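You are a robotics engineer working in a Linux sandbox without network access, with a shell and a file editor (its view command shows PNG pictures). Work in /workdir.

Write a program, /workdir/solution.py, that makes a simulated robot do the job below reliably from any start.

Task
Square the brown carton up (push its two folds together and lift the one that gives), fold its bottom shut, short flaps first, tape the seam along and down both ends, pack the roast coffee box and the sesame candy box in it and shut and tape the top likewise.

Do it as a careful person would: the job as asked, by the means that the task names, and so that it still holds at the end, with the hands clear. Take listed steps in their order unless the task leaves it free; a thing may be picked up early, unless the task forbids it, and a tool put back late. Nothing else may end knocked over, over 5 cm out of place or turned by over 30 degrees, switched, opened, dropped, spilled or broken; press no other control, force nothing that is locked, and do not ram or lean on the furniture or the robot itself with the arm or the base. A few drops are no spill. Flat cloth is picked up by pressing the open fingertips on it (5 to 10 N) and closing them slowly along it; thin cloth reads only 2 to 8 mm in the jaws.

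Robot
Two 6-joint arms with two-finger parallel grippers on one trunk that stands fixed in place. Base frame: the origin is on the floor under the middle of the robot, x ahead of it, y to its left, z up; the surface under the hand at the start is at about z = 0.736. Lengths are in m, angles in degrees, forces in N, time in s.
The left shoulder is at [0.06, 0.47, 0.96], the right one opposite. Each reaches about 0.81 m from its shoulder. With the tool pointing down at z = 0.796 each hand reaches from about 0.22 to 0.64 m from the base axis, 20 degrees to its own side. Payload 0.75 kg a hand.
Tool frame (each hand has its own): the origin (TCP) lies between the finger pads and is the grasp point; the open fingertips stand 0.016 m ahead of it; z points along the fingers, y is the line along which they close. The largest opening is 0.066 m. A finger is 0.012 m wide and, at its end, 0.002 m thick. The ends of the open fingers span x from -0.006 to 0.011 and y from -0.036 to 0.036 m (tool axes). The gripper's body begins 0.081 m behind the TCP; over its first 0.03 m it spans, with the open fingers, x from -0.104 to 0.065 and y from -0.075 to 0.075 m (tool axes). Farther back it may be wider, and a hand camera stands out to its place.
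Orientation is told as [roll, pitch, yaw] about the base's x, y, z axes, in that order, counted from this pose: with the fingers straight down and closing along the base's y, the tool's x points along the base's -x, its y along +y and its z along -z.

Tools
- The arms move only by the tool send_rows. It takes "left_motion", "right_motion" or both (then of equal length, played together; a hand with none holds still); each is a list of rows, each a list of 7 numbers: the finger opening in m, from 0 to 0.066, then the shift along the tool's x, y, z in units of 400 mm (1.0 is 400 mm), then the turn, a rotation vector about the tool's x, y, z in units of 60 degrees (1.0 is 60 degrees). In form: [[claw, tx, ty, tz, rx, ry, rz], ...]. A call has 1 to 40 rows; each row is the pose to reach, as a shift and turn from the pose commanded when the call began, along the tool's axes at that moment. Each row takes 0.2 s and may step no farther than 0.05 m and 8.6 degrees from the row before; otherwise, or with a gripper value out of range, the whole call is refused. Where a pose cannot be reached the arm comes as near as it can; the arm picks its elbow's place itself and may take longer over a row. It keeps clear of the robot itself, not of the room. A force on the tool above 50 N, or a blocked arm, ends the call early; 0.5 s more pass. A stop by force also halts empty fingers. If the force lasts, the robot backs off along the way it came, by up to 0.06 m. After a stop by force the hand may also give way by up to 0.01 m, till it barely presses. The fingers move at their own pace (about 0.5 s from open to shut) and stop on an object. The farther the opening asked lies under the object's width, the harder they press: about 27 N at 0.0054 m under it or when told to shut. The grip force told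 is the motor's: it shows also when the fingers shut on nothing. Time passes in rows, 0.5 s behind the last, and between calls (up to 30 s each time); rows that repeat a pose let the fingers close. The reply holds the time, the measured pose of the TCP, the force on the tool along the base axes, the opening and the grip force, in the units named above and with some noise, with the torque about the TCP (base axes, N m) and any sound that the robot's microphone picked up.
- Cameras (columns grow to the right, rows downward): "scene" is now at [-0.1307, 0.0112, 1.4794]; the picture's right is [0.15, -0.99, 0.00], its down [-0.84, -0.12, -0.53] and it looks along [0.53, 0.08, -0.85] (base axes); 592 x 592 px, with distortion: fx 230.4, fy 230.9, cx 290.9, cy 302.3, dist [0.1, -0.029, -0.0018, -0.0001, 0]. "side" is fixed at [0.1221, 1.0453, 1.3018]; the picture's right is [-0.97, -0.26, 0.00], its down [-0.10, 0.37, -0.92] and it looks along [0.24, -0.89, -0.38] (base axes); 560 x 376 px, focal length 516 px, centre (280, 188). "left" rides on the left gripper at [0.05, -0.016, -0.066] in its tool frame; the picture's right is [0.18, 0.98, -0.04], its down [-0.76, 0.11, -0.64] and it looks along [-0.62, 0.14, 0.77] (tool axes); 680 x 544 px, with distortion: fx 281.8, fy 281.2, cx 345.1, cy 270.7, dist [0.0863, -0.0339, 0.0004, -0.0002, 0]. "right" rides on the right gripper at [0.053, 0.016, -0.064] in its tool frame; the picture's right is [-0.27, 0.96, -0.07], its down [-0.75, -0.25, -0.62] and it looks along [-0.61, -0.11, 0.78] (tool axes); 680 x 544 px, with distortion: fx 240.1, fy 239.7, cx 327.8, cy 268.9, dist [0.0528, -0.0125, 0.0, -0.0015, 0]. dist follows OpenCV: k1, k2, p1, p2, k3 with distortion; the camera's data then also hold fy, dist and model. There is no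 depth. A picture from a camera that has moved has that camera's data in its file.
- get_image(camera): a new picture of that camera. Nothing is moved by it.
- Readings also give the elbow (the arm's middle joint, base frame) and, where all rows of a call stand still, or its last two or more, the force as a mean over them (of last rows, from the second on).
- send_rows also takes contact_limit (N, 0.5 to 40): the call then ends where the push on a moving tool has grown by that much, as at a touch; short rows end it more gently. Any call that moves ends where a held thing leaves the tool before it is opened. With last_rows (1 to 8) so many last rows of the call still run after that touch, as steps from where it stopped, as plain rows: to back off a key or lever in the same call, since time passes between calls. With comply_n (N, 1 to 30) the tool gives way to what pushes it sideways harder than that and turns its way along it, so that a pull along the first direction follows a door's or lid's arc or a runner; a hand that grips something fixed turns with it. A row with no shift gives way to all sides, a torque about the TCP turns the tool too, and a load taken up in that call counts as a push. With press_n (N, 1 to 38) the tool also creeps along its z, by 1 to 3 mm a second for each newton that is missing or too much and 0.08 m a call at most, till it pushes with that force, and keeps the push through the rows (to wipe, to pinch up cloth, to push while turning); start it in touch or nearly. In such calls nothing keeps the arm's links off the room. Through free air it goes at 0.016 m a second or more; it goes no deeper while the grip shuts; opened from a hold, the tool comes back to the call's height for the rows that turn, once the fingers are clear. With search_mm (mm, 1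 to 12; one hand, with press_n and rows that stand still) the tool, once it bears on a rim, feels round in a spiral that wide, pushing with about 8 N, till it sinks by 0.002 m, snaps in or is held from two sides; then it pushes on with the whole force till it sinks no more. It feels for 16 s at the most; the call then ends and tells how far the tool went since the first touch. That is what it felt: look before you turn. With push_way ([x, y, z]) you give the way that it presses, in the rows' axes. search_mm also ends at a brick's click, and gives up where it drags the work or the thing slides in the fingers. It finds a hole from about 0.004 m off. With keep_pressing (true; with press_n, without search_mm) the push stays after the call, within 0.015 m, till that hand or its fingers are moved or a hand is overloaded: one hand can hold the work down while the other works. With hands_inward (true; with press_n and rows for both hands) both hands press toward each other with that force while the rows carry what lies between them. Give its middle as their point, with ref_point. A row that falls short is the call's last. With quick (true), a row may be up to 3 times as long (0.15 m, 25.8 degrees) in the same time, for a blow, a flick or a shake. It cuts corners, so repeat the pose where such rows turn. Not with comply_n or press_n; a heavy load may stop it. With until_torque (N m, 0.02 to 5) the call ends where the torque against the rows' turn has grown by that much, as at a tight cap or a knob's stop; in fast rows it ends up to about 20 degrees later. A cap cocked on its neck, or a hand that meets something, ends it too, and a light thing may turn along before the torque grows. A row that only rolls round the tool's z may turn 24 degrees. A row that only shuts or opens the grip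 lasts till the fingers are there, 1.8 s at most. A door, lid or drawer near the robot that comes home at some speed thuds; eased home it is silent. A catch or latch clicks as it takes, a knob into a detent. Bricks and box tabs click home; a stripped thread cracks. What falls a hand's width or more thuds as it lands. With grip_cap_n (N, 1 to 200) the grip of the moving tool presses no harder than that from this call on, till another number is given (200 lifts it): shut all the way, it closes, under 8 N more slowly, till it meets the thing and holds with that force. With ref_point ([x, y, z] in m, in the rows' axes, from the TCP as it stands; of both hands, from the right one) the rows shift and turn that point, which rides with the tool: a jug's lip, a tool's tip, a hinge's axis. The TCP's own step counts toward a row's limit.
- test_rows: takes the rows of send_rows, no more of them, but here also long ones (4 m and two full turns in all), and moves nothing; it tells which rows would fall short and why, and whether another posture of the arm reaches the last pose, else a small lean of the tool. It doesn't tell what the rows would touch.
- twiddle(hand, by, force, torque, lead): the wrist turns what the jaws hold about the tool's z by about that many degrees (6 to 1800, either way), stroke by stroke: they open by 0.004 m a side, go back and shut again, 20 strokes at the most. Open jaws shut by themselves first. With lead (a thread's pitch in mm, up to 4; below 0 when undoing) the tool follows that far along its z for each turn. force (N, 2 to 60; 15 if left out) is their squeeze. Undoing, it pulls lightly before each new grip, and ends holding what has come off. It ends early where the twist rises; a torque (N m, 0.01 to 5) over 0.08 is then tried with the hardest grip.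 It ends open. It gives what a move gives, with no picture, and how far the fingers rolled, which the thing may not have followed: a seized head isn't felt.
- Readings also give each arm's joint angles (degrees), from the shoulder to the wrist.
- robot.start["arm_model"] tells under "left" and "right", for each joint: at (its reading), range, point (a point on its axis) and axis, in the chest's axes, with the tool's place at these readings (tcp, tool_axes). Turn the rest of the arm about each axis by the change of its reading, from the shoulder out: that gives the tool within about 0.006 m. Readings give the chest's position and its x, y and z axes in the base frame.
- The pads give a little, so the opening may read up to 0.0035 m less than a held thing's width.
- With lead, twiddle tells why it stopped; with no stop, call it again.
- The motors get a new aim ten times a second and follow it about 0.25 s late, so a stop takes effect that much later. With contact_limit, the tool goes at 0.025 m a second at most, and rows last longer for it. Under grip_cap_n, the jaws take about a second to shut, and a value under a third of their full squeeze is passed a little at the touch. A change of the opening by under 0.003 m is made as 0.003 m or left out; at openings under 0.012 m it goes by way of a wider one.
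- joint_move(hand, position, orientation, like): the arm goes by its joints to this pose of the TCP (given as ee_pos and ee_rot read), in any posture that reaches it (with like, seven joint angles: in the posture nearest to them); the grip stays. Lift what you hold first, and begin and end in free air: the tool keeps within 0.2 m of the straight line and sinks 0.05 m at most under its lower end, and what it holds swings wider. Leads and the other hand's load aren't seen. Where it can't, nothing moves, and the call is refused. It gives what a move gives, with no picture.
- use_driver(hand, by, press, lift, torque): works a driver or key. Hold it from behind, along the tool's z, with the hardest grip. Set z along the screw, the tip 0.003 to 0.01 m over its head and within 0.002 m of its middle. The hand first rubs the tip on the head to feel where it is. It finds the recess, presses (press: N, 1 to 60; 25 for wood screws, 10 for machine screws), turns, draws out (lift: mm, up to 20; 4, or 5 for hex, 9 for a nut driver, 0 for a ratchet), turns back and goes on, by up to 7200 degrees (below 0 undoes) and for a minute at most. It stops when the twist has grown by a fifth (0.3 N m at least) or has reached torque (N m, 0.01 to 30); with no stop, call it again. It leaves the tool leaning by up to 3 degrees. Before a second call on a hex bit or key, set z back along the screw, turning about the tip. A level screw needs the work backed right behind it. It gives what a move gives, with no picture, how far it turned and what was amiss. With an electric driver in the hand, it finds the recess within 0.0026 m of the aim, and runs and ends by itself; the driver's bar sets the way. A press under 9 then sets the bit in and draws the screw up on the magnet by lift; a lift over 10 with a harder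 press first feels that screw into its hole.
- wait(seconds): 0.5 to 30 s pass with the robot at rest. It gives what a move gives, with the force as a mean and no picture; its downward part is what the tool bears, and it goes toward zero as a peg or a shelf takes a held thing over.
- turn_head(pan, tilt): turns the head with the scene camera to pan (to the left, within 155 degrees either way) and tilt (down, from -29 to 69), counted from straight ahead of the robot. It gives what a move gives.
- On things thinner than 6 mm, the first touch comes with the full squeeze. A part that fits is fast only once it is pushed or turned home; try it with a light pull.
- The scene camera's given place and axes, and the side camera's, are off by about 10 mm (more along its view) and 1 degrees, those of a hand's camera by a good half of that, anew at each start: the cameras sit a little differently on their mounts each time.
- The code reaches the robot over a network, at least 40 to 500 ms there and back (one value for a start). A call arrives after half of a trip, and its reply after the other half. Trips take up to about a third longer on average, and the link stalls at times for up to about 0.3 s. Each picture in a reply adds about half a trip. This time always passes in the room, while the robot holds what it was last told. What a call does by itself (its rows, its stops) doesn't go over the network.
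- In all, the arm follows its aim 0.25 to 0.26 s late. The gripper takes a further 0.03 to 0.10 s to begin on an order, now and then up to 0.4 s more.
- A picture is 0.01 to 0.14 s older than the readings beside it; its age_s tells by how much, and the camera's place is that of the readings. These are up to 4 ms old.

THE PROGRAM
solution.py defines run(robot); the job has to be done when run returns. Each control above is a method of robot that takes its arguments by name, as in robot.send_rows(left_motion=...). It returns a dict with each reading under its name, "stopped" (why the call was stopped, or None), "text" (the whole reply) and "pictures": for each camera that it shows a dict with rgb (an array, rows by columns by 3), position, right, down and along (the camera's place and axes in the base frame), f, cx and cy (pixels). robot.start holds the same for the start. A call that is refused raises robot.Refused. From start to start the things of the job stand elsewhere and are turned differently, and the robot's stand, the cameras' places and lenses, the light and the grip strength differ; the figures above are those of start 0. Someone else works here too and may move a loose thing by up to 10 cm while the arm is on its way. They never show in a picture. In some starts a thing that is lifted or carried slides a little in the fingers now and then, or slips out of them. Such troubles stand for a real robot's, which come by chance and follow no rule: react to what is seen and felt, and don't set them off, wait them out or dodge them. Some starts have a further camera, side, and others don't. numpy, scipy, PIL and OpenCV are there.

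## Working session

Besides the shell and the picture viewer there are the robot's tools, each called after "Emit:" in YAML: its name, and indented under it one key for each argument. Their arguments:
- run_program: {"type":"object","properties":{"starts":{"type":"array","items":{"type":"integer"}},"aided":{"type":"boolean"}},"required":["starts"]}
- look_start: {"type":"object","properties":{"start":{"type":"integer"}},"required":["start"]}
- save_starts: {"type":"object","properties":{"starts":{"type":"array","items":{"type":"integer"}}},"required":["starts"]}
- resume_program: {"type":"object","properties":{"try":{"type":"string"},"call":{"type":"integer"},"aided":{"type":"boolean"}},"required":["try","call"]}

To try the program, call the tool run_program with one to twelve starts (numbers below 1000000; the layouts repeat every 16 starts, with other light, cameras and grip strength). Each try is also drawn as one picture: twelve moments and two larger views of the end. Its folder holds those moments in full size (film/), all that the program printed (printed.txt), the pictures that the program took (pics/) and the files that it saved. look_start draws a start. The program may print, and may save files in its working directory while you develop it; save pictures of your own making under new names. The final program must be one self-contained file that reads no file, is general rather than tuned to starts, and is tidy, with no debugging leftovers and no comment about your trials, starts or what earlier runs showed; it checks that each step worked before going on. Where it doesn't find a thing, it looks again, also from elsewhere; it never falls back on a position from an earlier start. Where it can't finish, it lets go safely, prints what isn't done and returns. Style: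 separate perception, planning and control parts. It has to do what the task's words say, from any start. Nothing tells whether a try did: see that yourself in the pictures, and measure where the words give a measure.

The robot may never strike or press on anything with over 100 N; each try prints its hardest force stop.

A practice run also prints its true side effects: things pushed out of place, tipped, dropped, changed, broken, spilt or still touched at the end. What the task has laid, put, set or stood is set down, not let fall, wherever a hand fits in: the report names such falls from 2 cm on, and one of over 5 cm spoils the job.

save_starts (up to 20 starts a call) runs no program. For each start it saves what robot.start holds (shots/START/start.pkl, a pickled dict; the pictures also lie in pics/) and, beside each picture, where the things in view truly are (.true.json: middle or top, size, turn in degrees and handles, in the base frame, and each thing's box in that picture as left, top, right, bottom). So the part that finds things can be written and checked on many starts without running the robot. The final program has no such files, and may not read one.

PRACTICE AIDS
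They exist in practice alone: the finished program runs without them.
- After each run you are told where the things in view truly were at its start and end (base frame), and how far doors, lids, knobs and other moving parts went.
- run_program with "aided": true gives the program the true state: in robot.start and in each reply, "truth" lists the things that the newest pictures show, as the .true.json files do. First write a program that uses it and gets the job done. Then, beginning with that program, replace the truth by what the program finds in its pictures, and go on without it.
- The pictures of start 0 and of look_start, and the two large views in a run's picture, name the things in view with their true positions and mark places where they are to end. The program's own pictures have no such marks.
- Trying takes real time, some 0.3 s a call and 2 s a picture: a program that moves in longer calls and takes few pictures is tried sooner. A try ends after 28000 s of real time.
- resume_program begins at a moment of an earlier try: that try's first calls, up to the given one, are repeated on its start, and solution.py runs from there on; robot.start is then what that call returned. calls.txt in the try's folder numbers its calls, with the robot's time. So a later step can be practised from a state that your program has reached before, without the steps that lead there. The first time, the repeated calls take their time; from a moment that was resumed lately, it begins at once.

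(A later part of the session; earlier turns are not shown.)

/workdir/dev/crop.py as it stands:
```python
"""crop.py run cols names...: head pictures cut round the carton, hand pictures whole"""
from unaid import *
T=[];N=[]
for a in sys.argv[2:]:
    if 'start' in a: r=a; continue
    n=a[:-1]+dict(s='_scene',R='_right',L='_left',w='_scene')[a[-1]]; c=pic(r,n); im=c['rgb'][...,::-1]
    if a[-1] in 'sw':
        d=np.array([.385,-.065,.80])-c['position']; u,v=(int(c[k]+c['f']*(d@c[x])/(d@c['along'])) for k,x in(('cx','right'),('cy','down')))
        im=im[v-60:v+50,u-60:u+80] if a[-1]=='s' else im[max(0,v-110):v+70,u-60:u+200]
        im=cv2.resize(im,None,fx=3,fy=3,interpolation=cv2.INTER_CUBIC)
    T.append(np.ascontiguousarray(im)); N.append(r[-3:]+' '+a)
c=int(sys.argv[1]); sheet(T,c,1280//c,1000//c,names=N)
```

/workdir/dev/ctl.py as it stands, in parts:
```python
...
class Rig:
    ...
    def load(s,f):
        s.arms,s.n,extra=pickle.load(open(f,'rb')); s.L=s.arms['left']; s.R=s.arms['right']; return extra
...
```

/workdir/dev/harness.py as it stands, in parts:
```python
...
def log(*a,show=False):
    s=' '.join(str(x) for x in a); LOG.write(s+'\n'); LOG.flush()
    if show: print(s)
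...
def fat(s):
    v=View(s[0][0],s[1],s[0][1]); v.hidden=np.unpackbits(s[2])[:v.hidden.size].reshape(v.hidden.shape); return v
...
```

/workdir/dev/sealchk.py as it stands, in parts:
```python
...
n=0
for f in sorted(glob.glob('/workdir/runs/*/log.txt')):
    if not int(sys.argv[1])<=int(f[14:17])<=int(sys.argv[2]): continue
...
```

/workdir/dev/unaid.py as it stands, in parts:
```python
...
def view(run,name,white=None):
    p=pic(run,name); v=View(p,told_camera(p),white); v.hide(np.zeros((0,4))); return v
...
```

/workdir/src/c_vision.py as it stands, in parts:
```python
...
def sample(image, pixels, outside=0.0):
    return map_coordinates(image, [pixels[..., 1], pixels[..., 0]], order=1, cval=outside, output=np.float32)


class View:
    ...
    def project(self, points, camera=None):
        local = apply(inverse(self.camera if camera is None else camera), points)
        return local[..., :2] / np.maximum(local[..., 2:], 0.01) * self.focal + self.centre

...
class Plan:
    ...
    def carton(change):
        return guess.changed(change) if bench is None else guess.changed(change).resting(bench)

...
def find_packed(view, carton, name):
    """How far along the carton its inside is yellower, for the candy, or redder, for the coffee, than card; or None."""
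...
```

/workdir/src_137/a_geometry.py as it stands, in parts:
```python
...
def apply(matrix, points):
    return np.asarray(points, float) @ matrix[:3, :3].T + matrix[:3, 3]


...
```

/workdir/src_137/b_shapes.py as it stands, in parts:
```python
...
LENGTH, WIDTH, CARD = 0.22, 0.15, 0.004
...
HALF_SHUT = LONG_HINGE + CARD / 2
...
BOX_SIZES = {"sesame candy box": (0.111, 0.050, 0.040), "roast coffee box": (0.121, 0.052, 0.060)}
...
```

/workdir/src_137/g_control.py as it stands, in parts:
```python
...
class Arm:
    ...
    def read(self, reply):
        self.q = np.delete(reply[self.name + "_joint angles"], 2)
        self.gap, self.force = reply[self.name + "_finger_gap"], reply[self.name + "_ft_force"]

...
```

```bash
cd /workdir; cat dev/harness.py; ls runs/137_start276; ls runs/*/in*.pkl | wc -l; sed -n 1,140p src/c_vision.py
```

```text
"""dev harness: runs Job steps with logging, pickles state at step boundaries"""
from lib import *
import lib,os,re,traceback
K=int(re.search(r'start(\d+)',os.getcwd()).group(1)) if 'start' in os.getcwd() else 0
G=dict(n=0,A=None,truth={},t=0,seen=0,reply=None); LOG=None
def log(*a,show=False):
    s=' '.join(str(x) for x in a); LOG.write(s+'\n'); LOG.flush()
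    if show: print(s)
def where():
    return '<'.join(f'{f.name}:{f.lineno}' for f in [f for f in traceback.extract_stack() if '_job' in f.filename and f.name not in('<lambda>','attempt')][::-1][:3])
class Proxy:
    def __init__(s,robot): s.r=robot; s.start=robot.start; s.Refused=robot.Refused
    def __getattr__(s,name):
        def f(**k):
            try: r=getattr(s.r,name)(**k)
            except s.r.Refused as e: G['n']+=REFUSED_COUNTS; log('REFUSED',name,where(),e,show=True); raise
            G['n']+=1; G['t']=r.get('time_s',G['t'])
            if name=='get_image':
                if k['camera']=='scene': G['truth']={}
                G['truth'].update({t['name']:t for t in r.get('truth') or []})
            else: G['reply']=r
            if r.get('stopped') or 'out of reach' in r['text']: log('STOP',G['n'],where(),' '.join(l for l in r['text'].split('\n') if not re.match('time_s|chest|head|(left|right)_(ee|ft|gr|el|fi|jo)|.*joints allow|stops so far',l))[:200],show=True); log('   q',r.get('left_joint angles'),r.get('right_joint angles'))
            if r.get('heard'): log('  heard',G['n'],r['heard'])
            return r
        return f
REFUSED_COUNTS=0
def mine(p): return apply(G['A'],p) if G['A'] is not None else np.array(p)
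def align(base):
    T=G['truth']; t=T.get('brown carton')
    if not t: return
    c=np.array(t['centre'])-0.002*Z; yaw=t['yaw']; w=T.get('brown carton back wall')
    if w: d=np.array(w['pivot'])-c; yaw=atan2(d[1],d[0])
    G['A']=base@inverse(placed((*c,yaw))); log('align',(base[:3,3]-c)*1e3,round(heading(G['A']),2))
def mm(v): return np.round(np.asarray(v)*1e3).astype(int)
def angles(): return ' '.join(''.join(w[0] for w in n.split()[2:])+f"={t['now']:.0f}" for n,t in sorted(G['truth'].items()) if 'now' in t)
def true_roller():
    J=G['J']; t=G['truth'].get('red tape gun')
    if not t or J.gun_grip is None: return ''
    r=J.right.pose@inverse(J.gun_grip); a,b=apply(r,(0,0,.029)),apply(r,(-.094,-.017,.029)); A,B=mine(t['centre']),mine(t['handles'][0])
    R=Rotation.align_vectors([A-B],[a-b])[0].as_matrix()
    return 'true'+str(mm(apply(inverse(J.carton.rim),A+R@(apply(r,ROLLER)-a))))
def compare(J,kind,r,a):
    T=G['truth']; dy=heading(G['A']) if G['A'] is not None else 0
    if kind=='see_flat':
        t=T.get('brown carton'); return [flat_shape(r)],f'{r[:3,3]} {heading(r):.1f}'+(f" err {mm(r[:3,3]+.002*Z-mine(t['centre']))} {wrap(heading(r)-t['yaw']-dy):.1f}" if t else '')
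    if kind=='see_box':
        t=T.get(r.name); return [r.shape()],f'{r.name[:6]} {r.base[:3,3]} {heading(r.base):.0f}'+(f" err {mm(r.base[:3,3]+r.size[2]/2*Z-mine(t['centre']))} {wrap(heading(r.base)-t['yaw']-dy,180):.1f} size {mm(r.size-t['size'])}" if t else '')
    if kind in('see_gun','see_held_gun'):
        if kind=='see_held_gun': r=J.right.pose@inverse(J.gun_grip)
        t=T.get('red tape gun'); s=f'{r[:3,3]} {heading(r):.0f}' if kind=='see_gun' else f'in hand {mm((J.gun_grip-GUN_GRIP)[:3,3])} {rotation_between(GUN_GRIP,J.gun_grip).round(1)}'
        return [gun_shape(r)],s+(f" err {mm(apply(r,(0,0,.029))-mine(t['centre']))} handle {mm(apply(r,(-.094,-.017,.029))-mine(t['handles'][0]))}" if t else '')
    S=r.shape(); C=np.array([s.mean(0) for s in S]); E=[]
    for n,t in T.items():
        if n.startswith('brown') and 'centre' in t and (n.endswith('wall') or n=='brown carton'): d=C[::3]-mine(t['centre']); E.append(str(mm(d[norm(d).argmin()])))
    return [S],f'{r.middle[:3,3]} h{heading(r.middle):.1f} tilt{acos(abs(r.middle[2,2])):.0f} c{r.corner:.0f} {np.round(r.upper).astype(int)} err {"".join(E)} | {angles()}'
def hook():
    lib.print=lambda *a:log(G['n'],*[str(x)[:90] for x in a],show=True)
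    look=Sight.look
    def look2(s,*a): G['views']=v=look(s,*a); return v
    Sight.look=look2
    def wrap_see(cls,kind):
        f=getattr(cls,kind)
        def g(J,*a,**k):
            LAST.clear(); t0=time.process_time(); r=None
            try: r=f(J,*a,**k); shapes,s=compare(J,kind,r,a); return r
            except Failure as e:
                shapes,s=compare(J,kind,a[0],a) if kind=='see_carton' else ([],''); s=f'FAILED ({e}) guess '+s; raise
            finally:
                if 's' in locals():
                    log(f"{G['n']} {kind} [{where()}] {s} sup {[round(x.support,2) for x in LAST]} {time.process_time()-t0:.1f}s",show=SHOW)
                    sheet([draw(v,shapes,3 if i==0 else 1,60) for i,v in enumerate(G['views'])],len(G['views']),520,460,f"v{G['n']:03d}_{kind[4:]}.png")
                    pickle.dump(dict(views=[slim(v) for v in G['views']],things=J.things(dict(see_box=a and a[0],see_gun='tape gun',see_held_gun='tape gun').get(kind,'carton')),args=[x for x in a if not isinstance(x,Arm)],k=k,bench=J.room.bench,room=J.room,truth=G['truth'],A=G['A'],result=r,tools=[x.pose for x in J.rig.arms]),open(f"v{G['n']:03d}_{kind[4:]}.pkl",'wb'))
        setattr(cls,kind,g)
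    for kind in('see_flat','see_carton','see_box','see_gun','see_held_gun'): wrap_see(Job if kind in Job.__dict__ else Workshop,kind)
    bs=lib.find_packed
    def bs2(v,c,n): pickle.dump((slim(v),c),open(f"in{G['n']}.pkl",'wb')); log('share',n,[bs(v,c,m) for m in BOX_SIZES]); return bs(v,c,n)
    lib.find_packed=bs2
    play=Rig.play
    def play2(R,tracks,**o):
        try: play(R,tracks,**o)
        finally:
            r=G['reply']
            with open('rec.pkl','ab') as fh:
                for a in tracks: pickle.dump(dict(n=G['n'],where=where(),arm=a.name,aim=a.aim_q,order=a.order_q,q=a.q,way=a.way,push=a.push,bias=a.bias,w=a.cargo.weight,grav=a.told.weight_torques(a.q),J=a.told.jacobian(a.q),F=np.r_[r[a.name+'_ft_force'],r[a.name+'_ft_torque']],stop=r['stopped'],track=np.array([p[0] for p in tracks[a]]),R=a.told.tool(a.q)[:3,:3],mid=a.cargo.middle,nose=a.cargo.nose),fh)
            log(f"  {G['n']} {G['t']:.0f}s [{where()}]",' | '.join(f"{a.name[0]} {mm(a.pose[:3,3])} lag{mm(a.lag)} F{np.round(r[a.name+'_ft_force']).astype(int)} g{a.gap*1e3:.1f}/{r[a.name+'_gripper_force']:.0f}N"+(f" nose{mm(apply(inverse(G['J'].carton.rim)@a.pose,a.cargo.nose))}" if a.cargo.weight>3 else '') for a in tracks))
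        if any(w in where() for w in WATCH): R.picture('scene'); t=G['truth'].get('brown carton'); log('     ',t and (mm(mine(t['centre'])),t['yaw'],t['tilt']),angles(),true_roller())
    Rig.play=play2
    init=View.__init__
    def init2(v,p,c,w=None): v.src=(p,w); init(v,p,c,w)
    View.__init__=init2
def slim(v): return (v.src,v.camera,np.packbits(v.hidden))
def fat(s):
    v=View(s[0][0],s[1],s[0][1]); v.hidden=np.unpackbits(s[2])[:v.hidden.size].reshape(v.hidden.shape); return v
def drop_at(fn,text,share,hand='left',skip=0):
    """test of recoveries: opens the fingers part way through the move made on the source line holding text"""
    src=open('/workdir/src/h_job.py').read().split('\n'); perform=Rig.perform; left=[skip+1]
    def p2(R,orders,**o):
        hit=any(f.name==fn and text in src[f.lineno-1] for f in traceback.extract_stack() if '_job' in f.filename)
        left[0]-=hit
        if not hit or left[0]: return perform(R,orders,**o)
        left[0]=-1; a=getattr(R,hand); n=max(1,int(share*len(orders[a]))); perform(R,{x:r[:n] for x,r in orders.items()})
        perform(R,{a:[(a.sent,OPEN)]*8}); log('DROPPED',G['n'],show=True); a.stay(); raise Stopped('dropped for a test')
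    Rig.perform=p2
SHOW=False; WATCH=[]
def go(robot,resume=None,last=None,watch=(),show=False,extra=None):
    global LOG,SHOW
    LOG=open('log.txt','w'); SHOW=show; WATCH[:]=watch; hook(); P=Proxy(robot); done=None
    if resume:
        J,g,done=pickle.load(open(f'/workdir/runs/{resume}.pkl','rb')); G.update(g); J.rig.robot=P; J.__dict__.setdefault('squeezes',GENTLE_SQUEEZES); J.fold_heights=cycle((.002,.004,0,.003)); J.__dict__.setdefault('calibrated_at',np.eye(4))
        log('resumed dq',[np.abs(np.delete(robot.start[a.name+'_joint angles'],2)-a.q).max() for a in J.rig.arms] if 'left_ee_pos' in robot.start else '',show=True)
    else:
        J=Job(P); G['truth']={t['name']:t for t in robot.start.get('truth') or []}
    G['J']=J; steps=dev_steps(J); names=[n for n,_ in steps]
    for n,f in steps[names.index(done)+1 if done else 0:] if last!=done or not done else []:
        log('==',n)
        try: f()
        except Exception as e:
            log('FAIL',n,repr(e),G['n'],traceback.format_exc() if not isinstance(e,Failure) else [f.lineno for f in traceback.extract_tb(e.__traceback__) if '_job' in f.filename],show=True); return
        if G['A'] is None or n=='recal': align(J.flat)
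        J.rig.wait(0.5); J.rig.robot=None; fh=J.__dict__.pop('fold_heights'); pickle.dump((J,{k:G[k] for k in('n','A','t')},n),open(f'{n}.pkl','wb')); J.rig.robot=P; J.fold_heights=fh
        log(f"done {n}: call {G['n']} t={G['t']:.0f}"); pass
        if n==last: break
    print('reached',n if 'n' in locals() else '',G['n'],G['t'])
    if extra: extra(J)
def gun_drops(count,seed=0,then_tape=True):
    """test of the gun's recovery: lets it fall at places along its way to the carton"""
    def f(J):
        rng=np.random.default_rng(seed+K); r=J.right
        for i in range(count):
            try:
                J.attempt_=J.lift_gun(); rim=J.carton.rim; home=J.gun_home
                goal=best_path(r.model,[rolling(rim@shift(y=-.13),.14,rng.uniform(-.02,.04),0)@J.gun_grip],r.aim_q)[0]
                q=r.aim_q+rng.uniform(.7,1)*(goal-r.aim_q)+rng.normal(size=6)*(0,0,0,0,6,22)-(0,2,4,0,0,8)
                J.swing(r,q); J.rig.move(r.to(grip=OPEN),hold=8); J.gun_grip,r.cargo=None,r.NOTHING
            except Failure as e: log('test: ',e,show=True)
            J.let_go(r); n=G['n']; S=[]; see=J.see_gun
            def see2(*a):
                g=see(*a)
                if not a: S.append(f'{gun_side(g)}@{mm(g[:2,3])//10}h{heading(g):.0f}')
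                return g
            J.see_gun=see2
            try:
                for left in(2,1,0):
                    try: J.restore_gun(); break
                    except Failure as e:
                        log('  retry',G['n'],e,show=True); J.let_go(r)
                        if not left: log('drop',i,'LOST',n,*S[:9],show=True); return
            finally: del J.see_gun
            log('drop',i,n,*S,show=True)
        if then_tape: J.attempt(J.tape); J.attempt(J.tidy_up); print('taped')
    return f
def fail_at(**plan):
    """test of retries: the n-th checks whose complaint holds the word fail"""
    req=lib.require; seen=dict.fromkeys(plan,0)
    def r(c,s):
        for k in plan:
            if k in s:
                seen[k]+=1
                if seen[k] in plan[k]: raise Failure(f'TEST({bool(c)}) '+s)
        req(c,s)
    lib.require=r
def adopt_unaided(then):
    """takes over from a moment of an unaided run at which both hands are free"""
    def f(J):
        J.rig.wait(.5)
        for a in J.rig.arms: a.grip=0 if a.gap<.002 else min(OPEN,a.gap); a.stay(); J.rig.anchor(a)
        J.see_carton(J.carton,SHUT_SPREAD); J.see_gun(); then(J)
    return f
def strips(n):
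    """lays n strips one after the other, telling what the check says of each"""
    def f(J):
        for i in range(n):
            try: J.tape(); log('strip ok',G['n'],show=True)
            except Failure as e: log('strip',G['n'],e,show=True); J.let_go(J.right)
    return f
def probes(J):
    J.hold_seam()
    for i in range(3):
        try: J.lift_gun(); J.bring_gun(); break
        except Failure as e: J.let_go(J.right); J.gun_home=None
    R=J.rig; w=END+ROLLER_RADIUS
    R.steer(J.right.to(J.gun_tool(.145,-.02,across=-.08),J.gun_tool(.14,-.03)),most=2,speed=.08)
    for z,t,a in [(-.02,t,0) for t in(-6,0,3,6,9,12,16)]+[(-.035,t,0) for t in(0,3,6,9)]+[(-.005,t,0) for t in(0,6,12)]+[(-.02,0,a) for a in(.006,.012,.018,.026,-.012,-.018,-.026)]:
        J.roll(.14,z,t,across=a); J.roll(w,z,t,across=a); R.listen(); s=''
        for f in(6,9):
            p=J.roll(w,z,t,-f,across=a); h=R.listen().strip(); s+=f' {f}N {mm(p)} {h};'
            if h: break
        R.picture('scene'); log(z,t,a,s,true_roller(),show=True); J.roll(.14,z,t,across=a)
def probes2(cases):
    def f(J):
        J.hold_seam()
        for i in range(3):
            try: J.lift_gun(); J.bring_gun(); break
            except Failure as e: J.let_go(J.right); J.gun_home=None
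        R=J.rig; w=END+ROLLER_RADIUS; rim=J.carton.rim; r=J.right
        def go(along,z,yaw,f,tilt=2):
            R.move(r.to(rim@shift(along,0,z)@turn_z(yaw)@rolling(np.eye(4),0,0,tilt)@J.gun_grip,push=-f*rim[:3,0]),speed=.035)
            return ''.join(x[0].upper() for x in R.listen().split())or'.',mm(apply(inverse(rim)@r.pose,r.cargo.nose))
        R.steer(r.to(J.gun_tool(.145,-.02,across=-.08),J.gun_tool(.14,-.05)),most=2,speed=.08)
        for yaw,force in cases:
            try:
                go(.142,-.055,yaw,0); a=go(w,-.055,yaw,0); b=go(w,-.055,yaw,force); c=go(w,-.008,yaw,force)
                R.picture('scene'); t=G['truth'].get('red tape gun') or {}
                log(yaw,force,a[0],*b,*c,true_roller(),t.get('yaw'),t.get('tilt'),show=True); go(.142,-.008,yaw,0)
            except Failure as e: log(yaw,force,e,show=True)
    return f
calls.txt
film
film.png
pics
printed.txt
solution.py
150


# ----------------------------------------------------------------------------
# Perception: pictures, and fitting shapes to the warm-coloured things in them
# ----------------------------------------------------------------------------

def sample(image, pixels, outside=0.0):
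    return map_coordinates(image, [pixels[..., 1], pixels[..., 0]], order=1, cval=outside, output=np.float32)


class View:
    """An undistorted picture, with its colours balanced so that the bench is (1, 1, 1)."""

    def __init__(self, picture, camera, white=None):
        self.camera = camera
        self.focal = np.array([picture["f"], picture.get("fy", picture["f"])])
        self.centre = np.array([picture["cx"], picture["cy"]])
        lens = np.eye(3)
        lens[:2] = np.c_[np.diag(self.focal), self.centre]
        raw = cv2.undistort(np.asarray(picture["rgb"], np.float32), lens,
                            np.array(picture.get("dist", np.zeros(5)), float))
        self.white = self.bench_colour(raw, white)
        self.rgb = raw / self.white.astype(np.float32)
        self.tint = self.rgb[..., 0] - self.rgb[..., 2]
        red, green, blue = cv2.split(cv2.GaussianBlur(self.rgb, (0, 0), 0.8) + 0.02)
        self.warmth = np.log(red / blue)
        self.hue = (red - green) / np.maximum(red - blue, 0.02)
        self.warm = (red - blue > 0.19) & (self.warmth > 0.22)
        self.hidden = ((red < 0.38) & ~self.warm).astype(np.uint8)
        self.parts = slice(None)

    def bench_colour(self, raw, white):
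        """The bench is the least warm of the large bright areas; a known cast helps to pick it out."""
        x, y = np.mgrid[0.3:0.7:0.01, -0.55:0.4:0.01]
        pixels = self.project(np.c_[x.ravel(), y.ravel(), np.full(x.size, BENCH_HEIGHT)])
        colours = np.stack([sample(raw[..., c], pixels) for c in range(3)], axis=1)
        colours = colours[colours.min(axis=1) > 30]
        if white is not None:
            colours = colours[np.ptp(np.log(colours / white), axis=1) < 0.12]
        if len(colours) < 20:
            return np.full(3, 170.0) if white is None else white
        colours = colours[colours.sum(axis=1) > 0.65 * np.percentile(colours.sum(axis=1), 85)]
        warmth = colours[:, 0] / colours[:, 2]
        return np.median(colours[warmth <= 1.12 * np.percentile(warmth, 15)], axis=0)

    def project(self, points, camera=None):
        local = apply(inverse(self.camera if camera is None else camera), points)
        return local[..., :2] / np.maximum(local[..., 2:], 0.01) * self.focal + self.centre

    def hull(self, solid):
        return cv2.convexHull(np.round(self.project(solid).clip(-3000, 3000) * 8).astype(np.int32))

    def silhouette(self, solids, grow=0):
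        mask = np.zeros(self.tint.shape, np.uint8)
        for solid in solids:
            if apply(inverse(self.camera), solid)[:, 2].min() > 0.01:
                cv2.fillConvexPoly(mask, self.hull(solid), 1, shift=3)
        return cv2.dilate(mask, np.ones((2 * grow + 1,) * 2, np.uint8)) if grow else mask

    def hide(self, spheres):
        """Marks where the robot's arms and its deck may stand in front of things."""
        behind_deck = self.camera[0, 3] < DECK_EDGE
        mask = self.silhouette([cuboid((0.1, -0.6, DECK_TOP), (DECK_EDGE + 0.03, 0.6, DECK_TOP))] * int(behind_deck))
        local = apply(inverse(self.camera), spheres[:, :3])
        for centre, point, radius in zip(self.project(spheres[:, :3]), local, spheres[:, 3]):
            if point[2] > 0.15:
                cv2.circle(mask, (int(centre[0]), int(centre[1])), int(radius * self.focal[0] / point[2] + 1), 1, -1)
        self.hidden |= mask & ~self.warm

    def without(self, solids):
        """This view with other things taken for mere obstacles to it."""
        other, mask = copy(self), self.silhouette(solids, 1)
        other.hidden, other.warm = self.hidden | mask, self.warm & (mask == 0)
        return other

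    def reds(self, parts):
        """This view with nothing but red taken for warm, so that it shows only these parts of a shape."""
        other, redness = copy(self), self.rgb[..., 0] - 1.7 * self.rgb[..., 1]
        other.tint, other.warm = 1.5 * redness.clip(min=-0.04), redness > 0.1
        other.hidden, other.parts = self.hidden & (self.rgb[..., 0] < 0.01), parts
        return other

    def creams(self):
        """This view with cream, which may be so bright that it looks white, taken for warm; from close by, fully so."""
        close = self.camera[2, 3] - BENCH_HEIGHT < 0.6
        other, green = copy(self), cv2.GaussianBlur(self.rgb[..., 1], (0, 0), 0.8)
        glare = np.maximum(1.5 * (green - 1.17), 10 * (green - 1.02).clip(0, 0.15) * self.warmth.clip(0, 0.1))
        other.tint = 2 * (self.warmth + glare).clip(-0.05, 0.22) if close else self.tint + glare
        other.warm = (self.warmth + glare > 0.16) & (other.tint > 0.19) & (self.hidden == 0)
        return other

    def votes(self, wanted):
        """+1 where a thing may be, -1 where it cannot, 0 where the view is blocked."""
        return np.where(wanted, 1.0, self.hidden - 1.0).astype(np.float32)

    def cover(self, votes, solids):
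        """The votes that a shape collects."""
        mask = self.silhouette(solids[self.parts])
        x, y, w, h = cv2.boundingRect(mask)
        return float((votes[y:y + h, x:x + w] * mask[y:y + h, x:x + w]).sum())

    def outline(self, solids):
        """Points on the silhouette, as (vertex, vertex, share between them), and their outward normals."""
        first, second, share, normals, count = [], [], [], [], 0
        corners = [self.project(solid) for solid in solids]
        spacing = np.clip(np.ptp(np.vstack(corners), axis=0).max() / 45, 2, 8)
        for pixels in corners:
            ring = cv2.convexHull(pixels.astype(np.float32), returnPoints=False)[:, 0]
            for i, j in zip(ring, np.roll(ring, -1)):
                edge = pixels[j] - pixels[i]
                n = int(min(norm(edge), 1500) / spacing + 0.4)
                first += [count + i] * n
                second += [count + j] * n
                share += [(k + 0.5) / n for k in range(n)]
                normals += [unit((edge[1], -edge[0]))] * n
            count += len(pixels)
        marks, normals = np.c_[first, second, share], np.reshape(normals, (-1, 2))
        outside = self.project(marked_points(solids, marks)) + 2.5 * normals
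        free = sample(self.silhouette(solids), outside, outside=1.0) < 0.1
        return marks[free], normals[free]

    def edges(self, solids, reach):
        """Looks across the silhouette for the step from warm to grey; also tells how much of it is in view."""
        marks, normals = self.outline(solids[self.parts])
        pixels = self.project(marked_points(solids, marks))
        steps = np.arange(-reach - 3, reach + 3.1, 0.5)
        line = pixels[:, None] + steps[:, None] * normals[:, None]
        sideways = (normals[:, ::-1] * (1, -1))[:, None]
        profile = sum(sample(self.tint, line + side * sideways) for side in (-1, 0, 1)) / 3
        fall = -gaussian_filter1d(profile, 1.6, axis=1, order=1, mode="nearest")
        possible = (np.roll(profile, -5, axis=1) < 0.15 + 0.3 * profile) & (np.abs(steps) <= reach)
        best = np.argmax(fall * possible * np.exp(-0.7 * (steps / reach) ** 2), axis=1)
        rows = np.arange(len(best))
        before, peak, after = (fall[rows, np.clip(best + k, 0, len(steps) - 1)] for k in (-1, 0, 1))
        offset = steps[best] + 0.25 * ((after - before) / np.maximum(2 * peak - before - after, 1e-6)).clip(-2, 2)
        found = pixels + offset[:, None] * normals
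        in_view = sample(self.hidden, pixels + 2.5 * normals, outside=1.0) < 0.3
        good = possible[rows, best] & (peak > 0.014) & (np.abs(offset) < reach)
        for out in (2.0, 3.5):
            good &= sample(self.hidden, found + out * normals, outside=1.0) < 0.3
```

```bash
cd /workdir/dev; ls ../runs/137_start276/pics | grep png | awk -F_ '$1>560 && $1<640' | tr '\n' ' '; cat ../runs/137_start276/printed.txt; python3 crop.py 3 137_start276 592s 595L 598L 601L 612L 615L; grep -n "def peer" -A16 ../src/*.py; grep -n "def see_carton" -A26 ../src/h_job.py
```

```text
562_scene.png 563_left.png 579_scene.png 592_scene.png 595_left.png 598_left.png 601_left.png 609_scene.png 612_left.png 615_left.png 619_scene.png 620_left.png 621_right.png 629_scene.png 632_scene.png 633_right.png Trying again, because the sesame candy box is not in the carton
The carton is packed, shut and taped.
../src/h_job.py:141:    def peer(self, arm, eyes, target, up):
../src/h_job.py-142-        """Takes a hand's camera, facing the target, to one after the other of the points that it can get to."""
../src/h_job.py-143-        for eye in eyes:
../src/h_job.py-144-            tool = facing(arm.model, eye, target, up)
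../src/h_job.py-145-            if best_path(arm.model, [tool], arm.aim_q):
../src/h_job.py-146-                self.travel(arm, tool, grip=OPEN)
../src/h_job.py-147-                self.rig.wait(0.5)
../src/h_job.py-148-                yield self.sight.shot(arm)[2]
../src/h_job.py-149-
../src/h_job.py-150-    def park(self, *arms):
../src/h_job.py-151-        for arm in arms:
../src/h_job.py-152-            self.swing(arm, PARKED)
../src/h_job.py-153-
../src/h_job.py-154-
../src/h_job.py-155-class Job(Workshop):
../src/h_job.py-156-    """The steps of the job. Each one looks first, and checks what it has done."""
../src/h_job.py-157-
87:    def see_carton(self, guess, spread, *arms, resting=True, or_else=()):
88-        bench = self.room.bench if resting else None
89-        carton = find_carton(self.views_of("carton", *arms), (guess, *or_else), spread, bench)
90-        require(carton, "the carton does not look as it should")
91-        self.flat, self.carton = None, carton
92-        return carton
93-
94-    def see_box(self, name, *arms):
95-        self.boxes[name] = self.seek(name, lambda views: find_box(views, self.room, name, self.boxes.get(name)), arms)
96-        return self.boxes[name]
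97-
98-    def see_gun(self, *arms):
99-        self.gun = self.seek("tape gun", lambda views: find_gun(views, self.room.bench, self.gun), arms)
100-        return self.gun
101-
102-    def map_room(self, view, bench):
103-        self.room = Room(bench, *survey_bench(view, bench, self.things()))
104-
105-    def survey(self, view, bench):
106-        """Finds the bench's extent, and what shows of the gun and the boxes, round the known flat carton."""
107-        self.boxes, self.gun = {}, find_gun([view.without(flat_shape(self.flat))], bench)
108-        self.map_room(view, bench)
109-        for name in 2 * list(BOX_SIZES):
110-            box = find_box([view.without(self.things(name))], self.room, name)
111-            if box:
112-                self.boxes[name] = box
113-                self.map_room(view, bench)
```

View /tmp/m.png

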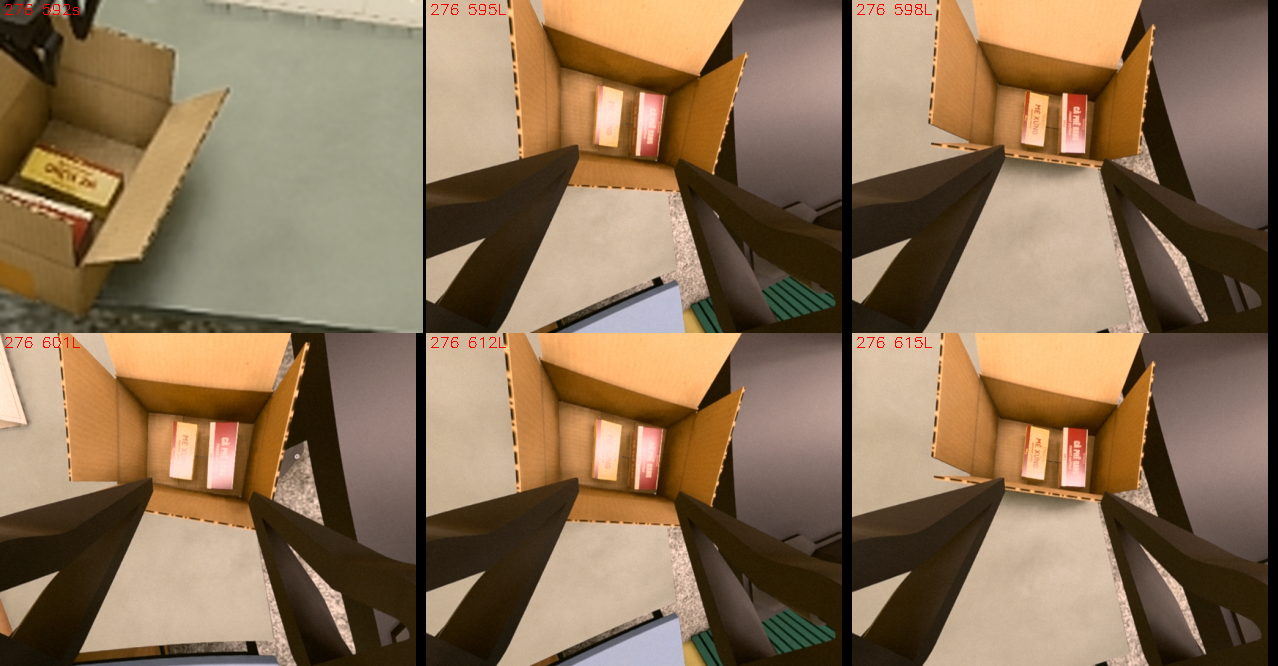

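```bash
cd /workdir/dev; cat > packreg.py <<'EOF'
"""find_packed on saved hand and head views: shares of own colour and of glare, by what is truly inside"""
from harness import *
import glob
def shares(view,carton,name,taken=()):
    along, across = np.mgrid[-0.105:0.105:0.002, -0.06:0.06:0.002]
    height = np.full(along.shape, 2 * CARD - HALF_SHUT + BOX_SIZES[name][2])
    pixels = view.project(apply(carton.middle, np.dstack([along, across, height])))
    shown = sample(view.hidden, pixels, outside=1.0) < 0.5
    if shown.sum()<500: return 0,0
    b=cv2.GaussianBlur(view.rgb, (0, 0), 0.8)
    excess = sample(b @ np.array([1, -2, 1]), pixels)[shown]; excess -= np.median(excess)
    coloured = excess < -0.13 if "candy" in name else excess > 0.15
    g=sample(b[...,1],pixels)[shown]; glare=g>np.median(g)+0.35
    for t in taken: glare&=abs(along[shown]-t)>.03
    return round(coloured.mean()*100,1),round(glare.mean()*100,1)
CO,CA=sorted(BOX_SIZES)
for d in sorted({f.rsplit('/',1)[0] for f in glob.glob('/workdir/runs/*/in*.pkl')}):
    L=open(d+'/log.txt').read(); m={k:int(n) for k,n in re.findall(r'done (\w+): call (\d+)',L)}
    if 'coffee' not in m: continue
    out=d[14:]; taken=[]
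    for f in sorted(glob.glob(d+'/in*.pkl'),key=lambda f:int(re.findall(r'\d+',f)[-1])):
        n=int(re.findall(r'\d+',f)[-1])
        try: s,c=pickle.load(open(f,'rb')); v=fat(s)
        except Exception as e: out+=' ?'; continue
        if n<=m['coffee']:
            a=find_packed(v,c,CO); taken=[a] if a is not None else taken
            out+=f' | 1st co{shares(v,c,CO)} ca(absent){shares(v,c,CA,taken)}'
        else: out+=f' | 2nd ca{shares(v,c,CA,taken)}'
    print(out.replace('np.float64',''))
EOF
python3 packreg.py 2>&1 | sed 's/[()]/ /g; s/  */ /g' | tail -80
```

```text
082_start12 | 1st co 17.8 , 15.3 ca absent 0.0 , 0.0 | 2nd ca 3.4 , 17.7 
083_start35 | 1st co 0.0 , 0.0 ca absent 0.0 , 0.0 | 1st co 18.3 , 16.2 ca absent 0.0 , 0.9 | 2nd ca 10.2 , 22.1 
083_start37 | 1st co 9.9 , 11.6 ca absent 0.0 , 0.7 | 2nd ca 6.3 , 20.9 
083_start38 | 1st co 15.1 , 12.4 ca absent 0.0 , 0.0 | 2nd ca 3.6 , 17.3 
083_start41 | 1st co 12.6 , 12.7 ca absent 0.0 , 0.0 | 2nd ca 0.0 , 11.5 
083_start42 | 1st co 18.5 , 11.9 ca absent 0.0 , 0.0 | 2nd ca 3.5 , 16.4 
083_start43 | 1st co 17.8 , 15.0 ca absent 0.0 , 0.2 | 2nd ca 0.0 , 0.2 | 2nd ca 7.6 , 20.8 
083_start45 | 1st co 17.4 , 13.9 ca absent 0.0 , 1.4 | 2nd ca 5.1 , 21.0 
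088_start32 | 1st co 16.1 , 3.9 ca absent 0.0 , 0.0 | 2nd ca 4.7 , 12.6 
088_start36 | 1st co 13.9 , 6.2 ca absent 0.0 , 0.0 | 2nd ca 5.0 , 16.0 
088_start41 | 1st co 16.2 , 9.7 ca absent 0.0 , 0.0 | 2nd ca 3.2 , 14.7 
088_start46 | 1st co 12.8 , 10.7 ca absent 0.3 , 2.1 | 2nd ca 13.1 , 20.4 
088_start52 | 1st co 13.3 , 7.4 ca absent 0.0 , 0.0 | 2nd ca 5.1 , 16.1 
088_start57 | 1st co 17.2 , 10.5 ca absent 0.0 , 0.0 | 2nd ca 3.3 , 17.2 
092_start44 | 1st co 16.9 , 6.8 ca absent 0.0 , 0.0 | 2nd ca 7.2 , 14.5 
092_start50 | 1st co 16.3 , 7.7 ca absent 0.0 , 1.4 | 2nd ca 8.4 , 22.2 
092_start51 | 1st co 14.1 , 10.2 ca absent 0.0 , 0.1 | 2nd ca 7.6 , 18.1 
092_start53 | 1st co 13.1 , 10.3 ca absent 0.1 , 2.3 | 2nd ca 0.1 , 2.4 | 2nd ca 13.4 , 20.2 
092_start54 | 1st co 16.8 , 7.1 ca absent 0.0 , 0.0 | 2nd ca 9.2 , 17.2 
092_start55 | 1st co 18.2 , 7.3 ca absent 0.0 , 2.5 | 2nd ca 10.4 , 20.7 
092_start56 | 1st co 15.4 , 10.3 ca absent 0.0 , 1.8 | 2nd ca 6.0 , 17.9 
092_start58 | 1st co 12.1 , 9.3 ca absent 0.0 , 0.0 | 2nd ca 6.7 , 17.4 
094_start48 | 1st co 19.8 , 7.9 ca absent 0.0 , 1.5 | 2nd ca 3.3 , 18.8 
094_start58 | 1st co 0.0 , 0.0 ca absent 0.0 , 0.0 | 1st co 12.2 , 10.5 ca absent 0.0 , 0.0 | 2nd ca 6.4 , 17.2 
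094_start59 | 1st co 16.7 , 12.3 ca absent 0.0 , 0.0 | 2nd ca 9.0 , 20.0 
094_start60 | 1st co 20.5 , 6.5 ca absent 0.0 , 0.0 | 2nd ca 6.3 , 18.0 
094_start61 | 1st co 18.5 , 9.7 ca absent 0.0 , 1.8 | 2nd ca 3.7 , 18.0 
094_start62 | 1st co 14.2 , 5.7 ca absent 0.0 , 0.8 | 2nd ca 5.6 , 17.7 
094_start63 | 1st co 0.0 , 0.0 ca absent 0.0 , 0.0 | 1st co 13.0 , 10.0 ca absent 0.0 , 0.0 | 2nd ca 9.6 , 19.4 
094_start67 | 1st co 23.0 , 9.3 ca absent 0.0 , 0.0 | 2nd ca 1.8 , 18.0 | 2nd ca 2.1 , 17.6 
094_start72 | 1st co 13.1 , 9.4 ca absent 0.0 , 2.2 | 2nd ca 7.1 , 19.3 
094_start73 | 1st co 14.5 , 6.8 ca absent 0.0 , 0.0 | 2nd ca 1.8 , 16.2 
101_start67 | 1st co 22.8 , 9.4 ca absent 0.0 , 0.0 | 2nd ca 2.3 , 18.7 
102_start74 | 1st co 12.9 , 4.2 ca absent 0.0 , 0.0 | 2nd ca 0.2 , 8.4 | 2nd ca 3.7 , 1.4 
102_start75 | 1st co 14.5 , 11.2 ca absent 0.0 , 0.0 | 2nd ca 4.0 , 19.6 
102_start76 | 1st co 18.4 , 12.8 ca absent 0.0 , 0.0 | 2nd ca 0.0 , 0.0 | 2nd ca 0.0 , 0.0 | 2nd ca 0.0 , 0.8 | 2nd ca 0.0 , 0.0 | 2nd ca 0.0 , 0.0 | 2nd ca 0.0 , 0.8 
102_start77 | 1st co 17.6 , 10.0 ca absent 0.0 , 2.1 | 2nd ca 6.5 , 21.0 
102_start78 | 1st co 18.4 , 7.8 ca absent 0.0 , 2.1 | 2nd ca 6.4 , 19.7 
102_start79 | 1st co 18.1 , 9.8 ca absent 0.0 , 0.0 | 2nd ca 5.5 , 18.5 
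102_start81 | 1st co 15.5 , 10.6 ca absent 0.0 , 0.0 | 2nd ca 10.5 , 19.2 
102_start83 | 1st co 14.6 , 11.3 ca absent 0.0 , 0.0 | 2nd ca 11.0 , 20.1 
102_start84 | 1st co 11.4 , 4.4 ca absent 0.0 , 0.0 | 2nd ca 7.5 , 11.6 
102_start85 | 1st co 17.2 , 10.5 ca absent 0.0 , 2.6 | 2nd ca 6.8 , 22.5 
110_start76 | 1st co 18.8 , 10.4 ca absent 0.0 , 0.0 | 2nd ca 9.1 , 18.6 
110_start80 | 1st co 13.8 , 15.0 ca absent 1.4 , 4.6 | 2nd ca 17.6 , 27.3 
110_start82 | 1st co 21.2 , 12.3 ca absent 0.0 , 4.4 | 2nd ca 6.2 , 20.1 
110_start86 | 1st co 15.8 , 5.3 ca absent 0.0 , 0.0 | 2nd ca 4.5 , 15.3 
110_start87 | 1st co 14.7 , 7.9 ca absent 0.0 , 2.1 | 2nd ca 0.0 , 2.1 | 2nd ca 0.0 , 1.1 | 2nd ca 0.0 , 0.0 | 2nd ca 11.1 , 20.0 
110_start88 | 1st co 14.3 , 10.8 ca absent 0.0 , 2.4 | 2nd ca 6.2 , 19.4 
110_start89 | 1st co 11.9 , 8.1 ca absent 0.0 , 0.0 | 2nd ca 5.4 , 15.7 
110_start90 | 1st co 15.4 , 10.2 ca absent 0.0 , 0.0 | 2nd ca 8.8 , 17.2 
110_start91 | 1st co 12.3 , 5.9 ca absent 0.0 , 0.0 | 2nd ca 2.9 , 10.4 
110_start92 | 1st co 20.0 , 9.3 ca absent 0.0 , 0.0 | 2nd ca 13.0 , 19.0 
110_start93 | 1st co 12.5 , 7.5 ca absent 0.0 , 1.3 | 2nd ca 6.8 , 19.5 
110_start94 | 1st co 15.1 , 9.0 ca absent 0.0 , 2.9 | 2nd ca 6.2 , 21.4 
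115_start231 | 1st co 19.0 , 9.1 ca absent 0.0 , 2.8 | 2nd ca 0.0 , 3.0 | 2nd ca 0.0 , 2.5 | 2nd ca 0.0 , 0.8 | 2nd ca 6.3 , 23.5 
115_start233 | 1st co 14.7 , 9.6 ca absent 0.0 , 0.0 | 2nd ca 7.7 , 17.0 
125_start250 | 1st co 12.0 , 7.1 ca absent 0.0 , 0.0 | 2nd ca 3.4 , 15.4 
125_start252 | 1st co 21.5 , 9.2 ca absent 0.0 , 0.0 | 2nd ca 2.5 , 18.0 
128_start259 | 1st co 18.4 , 13.3 ca absent 0.0 , 0.0 | 2nd ca 7.2 , 20.9 
130_start263 | 1st co 20.2 , 11.2 ca absent 0.0 , 3.5 | 2nd ca 6.6 , 23.9 
130_start264 | 1st co 14.8 , 11.7 ca absent 0.0 , 2.0 | 2nd ca 7.6 , 18.6 
130_start268 | 1st co 0.0 , 0.0 ca absent 0.0 , 0.0 | 1st co 0.0 , 0.0 ca absent 0.0 , 0.0 | 1st co 0.0 , 0.0 ca absent 0.0 , 0.0 | 1st co 18.3 , 10.2 ca absent 0.0 , 0.0 | 2nd ca 10.6 , 18.0 
130_start271 | 1st co 20.8 , 12.1 ca absent 0.0 , 0.0 | 2nd ca 3.9 , 20.1 
```

```bash
cd /workdir/dev; cat > packreg2.py <<'EOF'
from harness import *
import glob
CO,CA=sorted(BOX_SIZES)
def data(view,carton,name):
    along, across = np.mgrid[-0.105:0.105:0.002, -0.06:0.06:0.002]
    height = np.full(along.shape, 2 * CARD - HALF_SHUT + BOX_SIZES[name][2])
    pixels = view.project(apply(carton.middle, np.dstack([along, across, height])))
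    b=cv2.GaussianBlur(view.rgb, (0, 0), 0.8)
    return along,sample(view.hidden, pixels, outside=1.0) < 0.5,np.dstack([sample(b[...,c],pixels) for c in range(3)])
D=[]
for d in sorted({f.rsplit('/',1)[0] for f in glob.glob('/workdir/runs/*/in*.pkl')}):
    L=open(d+'/log.txt').read(); m={k:int(n) for k,n in re.findall(r'done (\w+): call (\d+)',L)}
    if 'coffee' not in m: continue
    for f in sorted(glob.glob(d+'/in*.pkl'),key=lambda f:int(re.findall(r'\d+',f)[-1])):
        n=int(re.findall(r'\d+',f)[-1]); s,c=pickle.load(open(f,'rb')); v=fat(s)
        D.append((d[14:],n,n<=m['coffee'],data(v,c,CO),data(v,c,CA),find_packed(v,c,CO)))
pickle.dump(D,open('/tmp/packed.pkl','wb')); print(BOX_SIZES)
EOF
python3 packreg2.py; cat > /tmp/p3.py <<'EOF'
import pickle,numpy as np
D=pickle.load(open('/tmp/packed.pkl','rb'))
def sh(d,candy,taken,k,w):
    along,shown,b=d; shown=shown.copy()
    e=b@[1,-2,1]; e-=np.median(e[shown]); g=b[...,1]
    col=e<-.13 if candy else e>.15
    br=g>k(g[shown])
    n=shown.sum()
    for t in taken: shown&=abs(along-t)>w
    return 100*(col&shown).sum()/n,100*((col|br)&shown).sum()/n
for name,k in dict(a=lambda g:np.median(g)+.35,b=lambda g:np.median(g)+.25,c=lambda g:np.percentile(g,30)+.35,d=lambda g:np.percentile(g,30)*1.8,e=lambda g:np.median(g)*1.6).items():
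  for w in(.03,.04):
    A=[];P=[];taken=[]
    for r,n,first,co,ca,old in D:
        if first:
            (A if old is None else P).append((*sh(co,0,[],k,w)[::-1],r))
            taken=[old] if old is not None else []
            A.append((*sh(ca,1,taken,k,w)[::-1],r))
        else:
            c,u=sh(ca,1,taken,lambda g:np.median(g)+.35,.03)
            (P if c>1.2 or u>7 else A).append((*sh(ca,1,taken,k,w)[::-1],r))
    print(name,w,'absent',len(A),[f'{a:.1f}/{c:.1f}' for a,c,r in sorted(A)[-4:]],'present',len(P),[f'{a:.1f}/{c:.1f}' for a,c,r in sorted(P)[:5]])
EOF
python3 /tmp/p3.py
```

```text
{'sesame candy box': (0.111, 0.05, 0.04), 'roast coffee box': (0.121, 0.052, 0.06)}
a 0.03 absent 90 ['3.0/0.0', '3.5/0.0', '4.4/0.0', '4.6/1.4'] present 129 ['5.0/3.7', '8.5/0.2', '11.5/0.0', '13.3/2.9', '15.1/7.2']
a 0.04 absent 90 ['0.3/0.0', '0.4/0.0', '0.7/0.0', '0.7/0.0'] present 129 ['5.0/3.7', '8.5/0.2', '11.5/0.0', '13.3/2.9', '15.1/7.2']
b 0.03 absent 90 ['5.9/0.0', '9.5/0.0', '10.2/0.0', '10.2/0.0'] present 129 ['12.7/3.7', '14.0/0.0', '16.9/7.2', '17.1/5.1', '17.1/5.0']
b 0.04 absent 90 ['5.8/0.0', '9.5/0.0', '10.2/0.0', '10.2/0.0'] present 129 ['12.7/3.7', '13.8/0.0', '16.9/7.2', '17.1/5.1', '17.1/5.0']
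c 0.03 absent 90 ['12.5/0.0', '13.3/0.0', '14.6/0.0', '16.3/0.0'] present 129 ['14.0/0.0', '14.1/3.7', '17.3/7.2', '17.4/5.1', '17.5/3.2']
c 0.04 absent 90 ['12.5/0.0', '13.3/0.0', '14.6/0.0', '16.3/0.0'] present 129 ['13.8/0.0', '14.1/3.7', '17.3/7.2', '17.4/5.1', '17.5/3.2']
d 0.03 absent 90 ['7.9/0.0', '12.9/0.0', '15.5/0.0', '16.1/0.0'] present 129 ['13.8/3.7', '14.9/0.0', '17.1/7.2', '17.2/0.2', '17.9/5.1']
d 0.04 absent 90 ['7.9/0.0', '12.9/0.0', '15.5/0.0', '16.1/0.0'] present 129 ['13.8/3.7', '14.5/0.0', '17.1/7.2', '17.2/0.2', '17.9/5.1']
e 0.03 absent 90 ['3.0/0.0', '3.3/0.0', '4.4/1.4', '5.1/0.0'] present 129 ['4.7/3.7', '7.8/0.2', '8.3/2.9', '8.6/7.2', '12.9/0.0']
e 0.04 absent 90 ['0.4/0.0', '0.5/0.0', '0.6/0.0', '0.8/0.0'] present 129 ['4.7/3.7', '7.8/0.2', '8.3/2.9', '8.6/7.2', '12.9/0.0']
```

```bash
cd /workdir/dev; sed -i 's/g=b\[...,1\]/g=b[...,2]/; s/^for name,k in .*/for name,k in {t:(lambda g,t=t:np.median(g)+t) for t in(.15,.2,.25,.3,.35,.4,.5)}.items():/; s/for w in(.03,.04)/for w in(.04,)/; s/sorted(P)\[:5\]/sorted(P)[:7]/' /tmp/p3.py; python3 /tmp/p3.py
```

```text
0.15 0.04 absent 90 ['19.5/0.0', '21.5/0.0', '21.7/0.0', '23.7/0.0'] present 129 ['11.5/3.7', '17.5/0.0', '17.9/7.2', '17.9/3.2', '18.0/5.1', '18.0/5.0', '18.3/6.0']
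0.2 0.04 absent 90 ['11.6/0.0', '14.7/0.0', '15.8/0.0', '17.0/0.0'] present 129 ['9.3/3.7', '16.6/0.0', '17.3/0.2', '17.5/3.2', '17.7/7.2', '17.7/5.0', '17.8/5.1']
0.25 0.04 absent 90 ['3.2/0.0', '7.8/0.0', '8.5/0.0', '9.7/0.0'] present 129 ['7.9/3.7', '15.2/0.2', '15.9/0.0', '17.0/3.2', '17.3/5.0', '17.4/5.1', '17.4/7.2']
0.3 0.04 absent 90 ['0.8/0.0', '0.8/0.0', '1.8/0.0', '1.9/0.0'] present 129 ['6.2/3.7', '13.0/0.2', '15.2/0.0', '16.1/3.2', '17.0/5.1', '17.1/5.0', '17.1/7.2']
0.35 0.04 absent 90 ['0.3/0.0', '0.4/0.0', '0.7/0.0', '0.7/0.0'] present 129 ['4.8/3.7', '10.3/0.2', '14.4/0.0', '15.0/3.2', '15.3/4.7', '15.4/3.4', '16.0/1.8']
0.4 0.04 absent 90 ['0.1/0.0', '0.3/0.0', '0.3/0.0', '0.5/0.0'] present 129 ['4.1/3.7', '8.1/0.2', '13.1/3.4', '13.3/0.0', '13.3/4.7', '14.0/3.2', '14.0/2.9']
0.5 0.04 absent 90 ['0.0/0.0', '0.0/0.0', '0.0/0.0', '0.0/0.0'] present 129 ['0.6/0.2', '3.7/3.7', '7.1/4.7', '10.1/3.4', '10.1/2.9', '10.7/0.0', '10.9/6.2']
```

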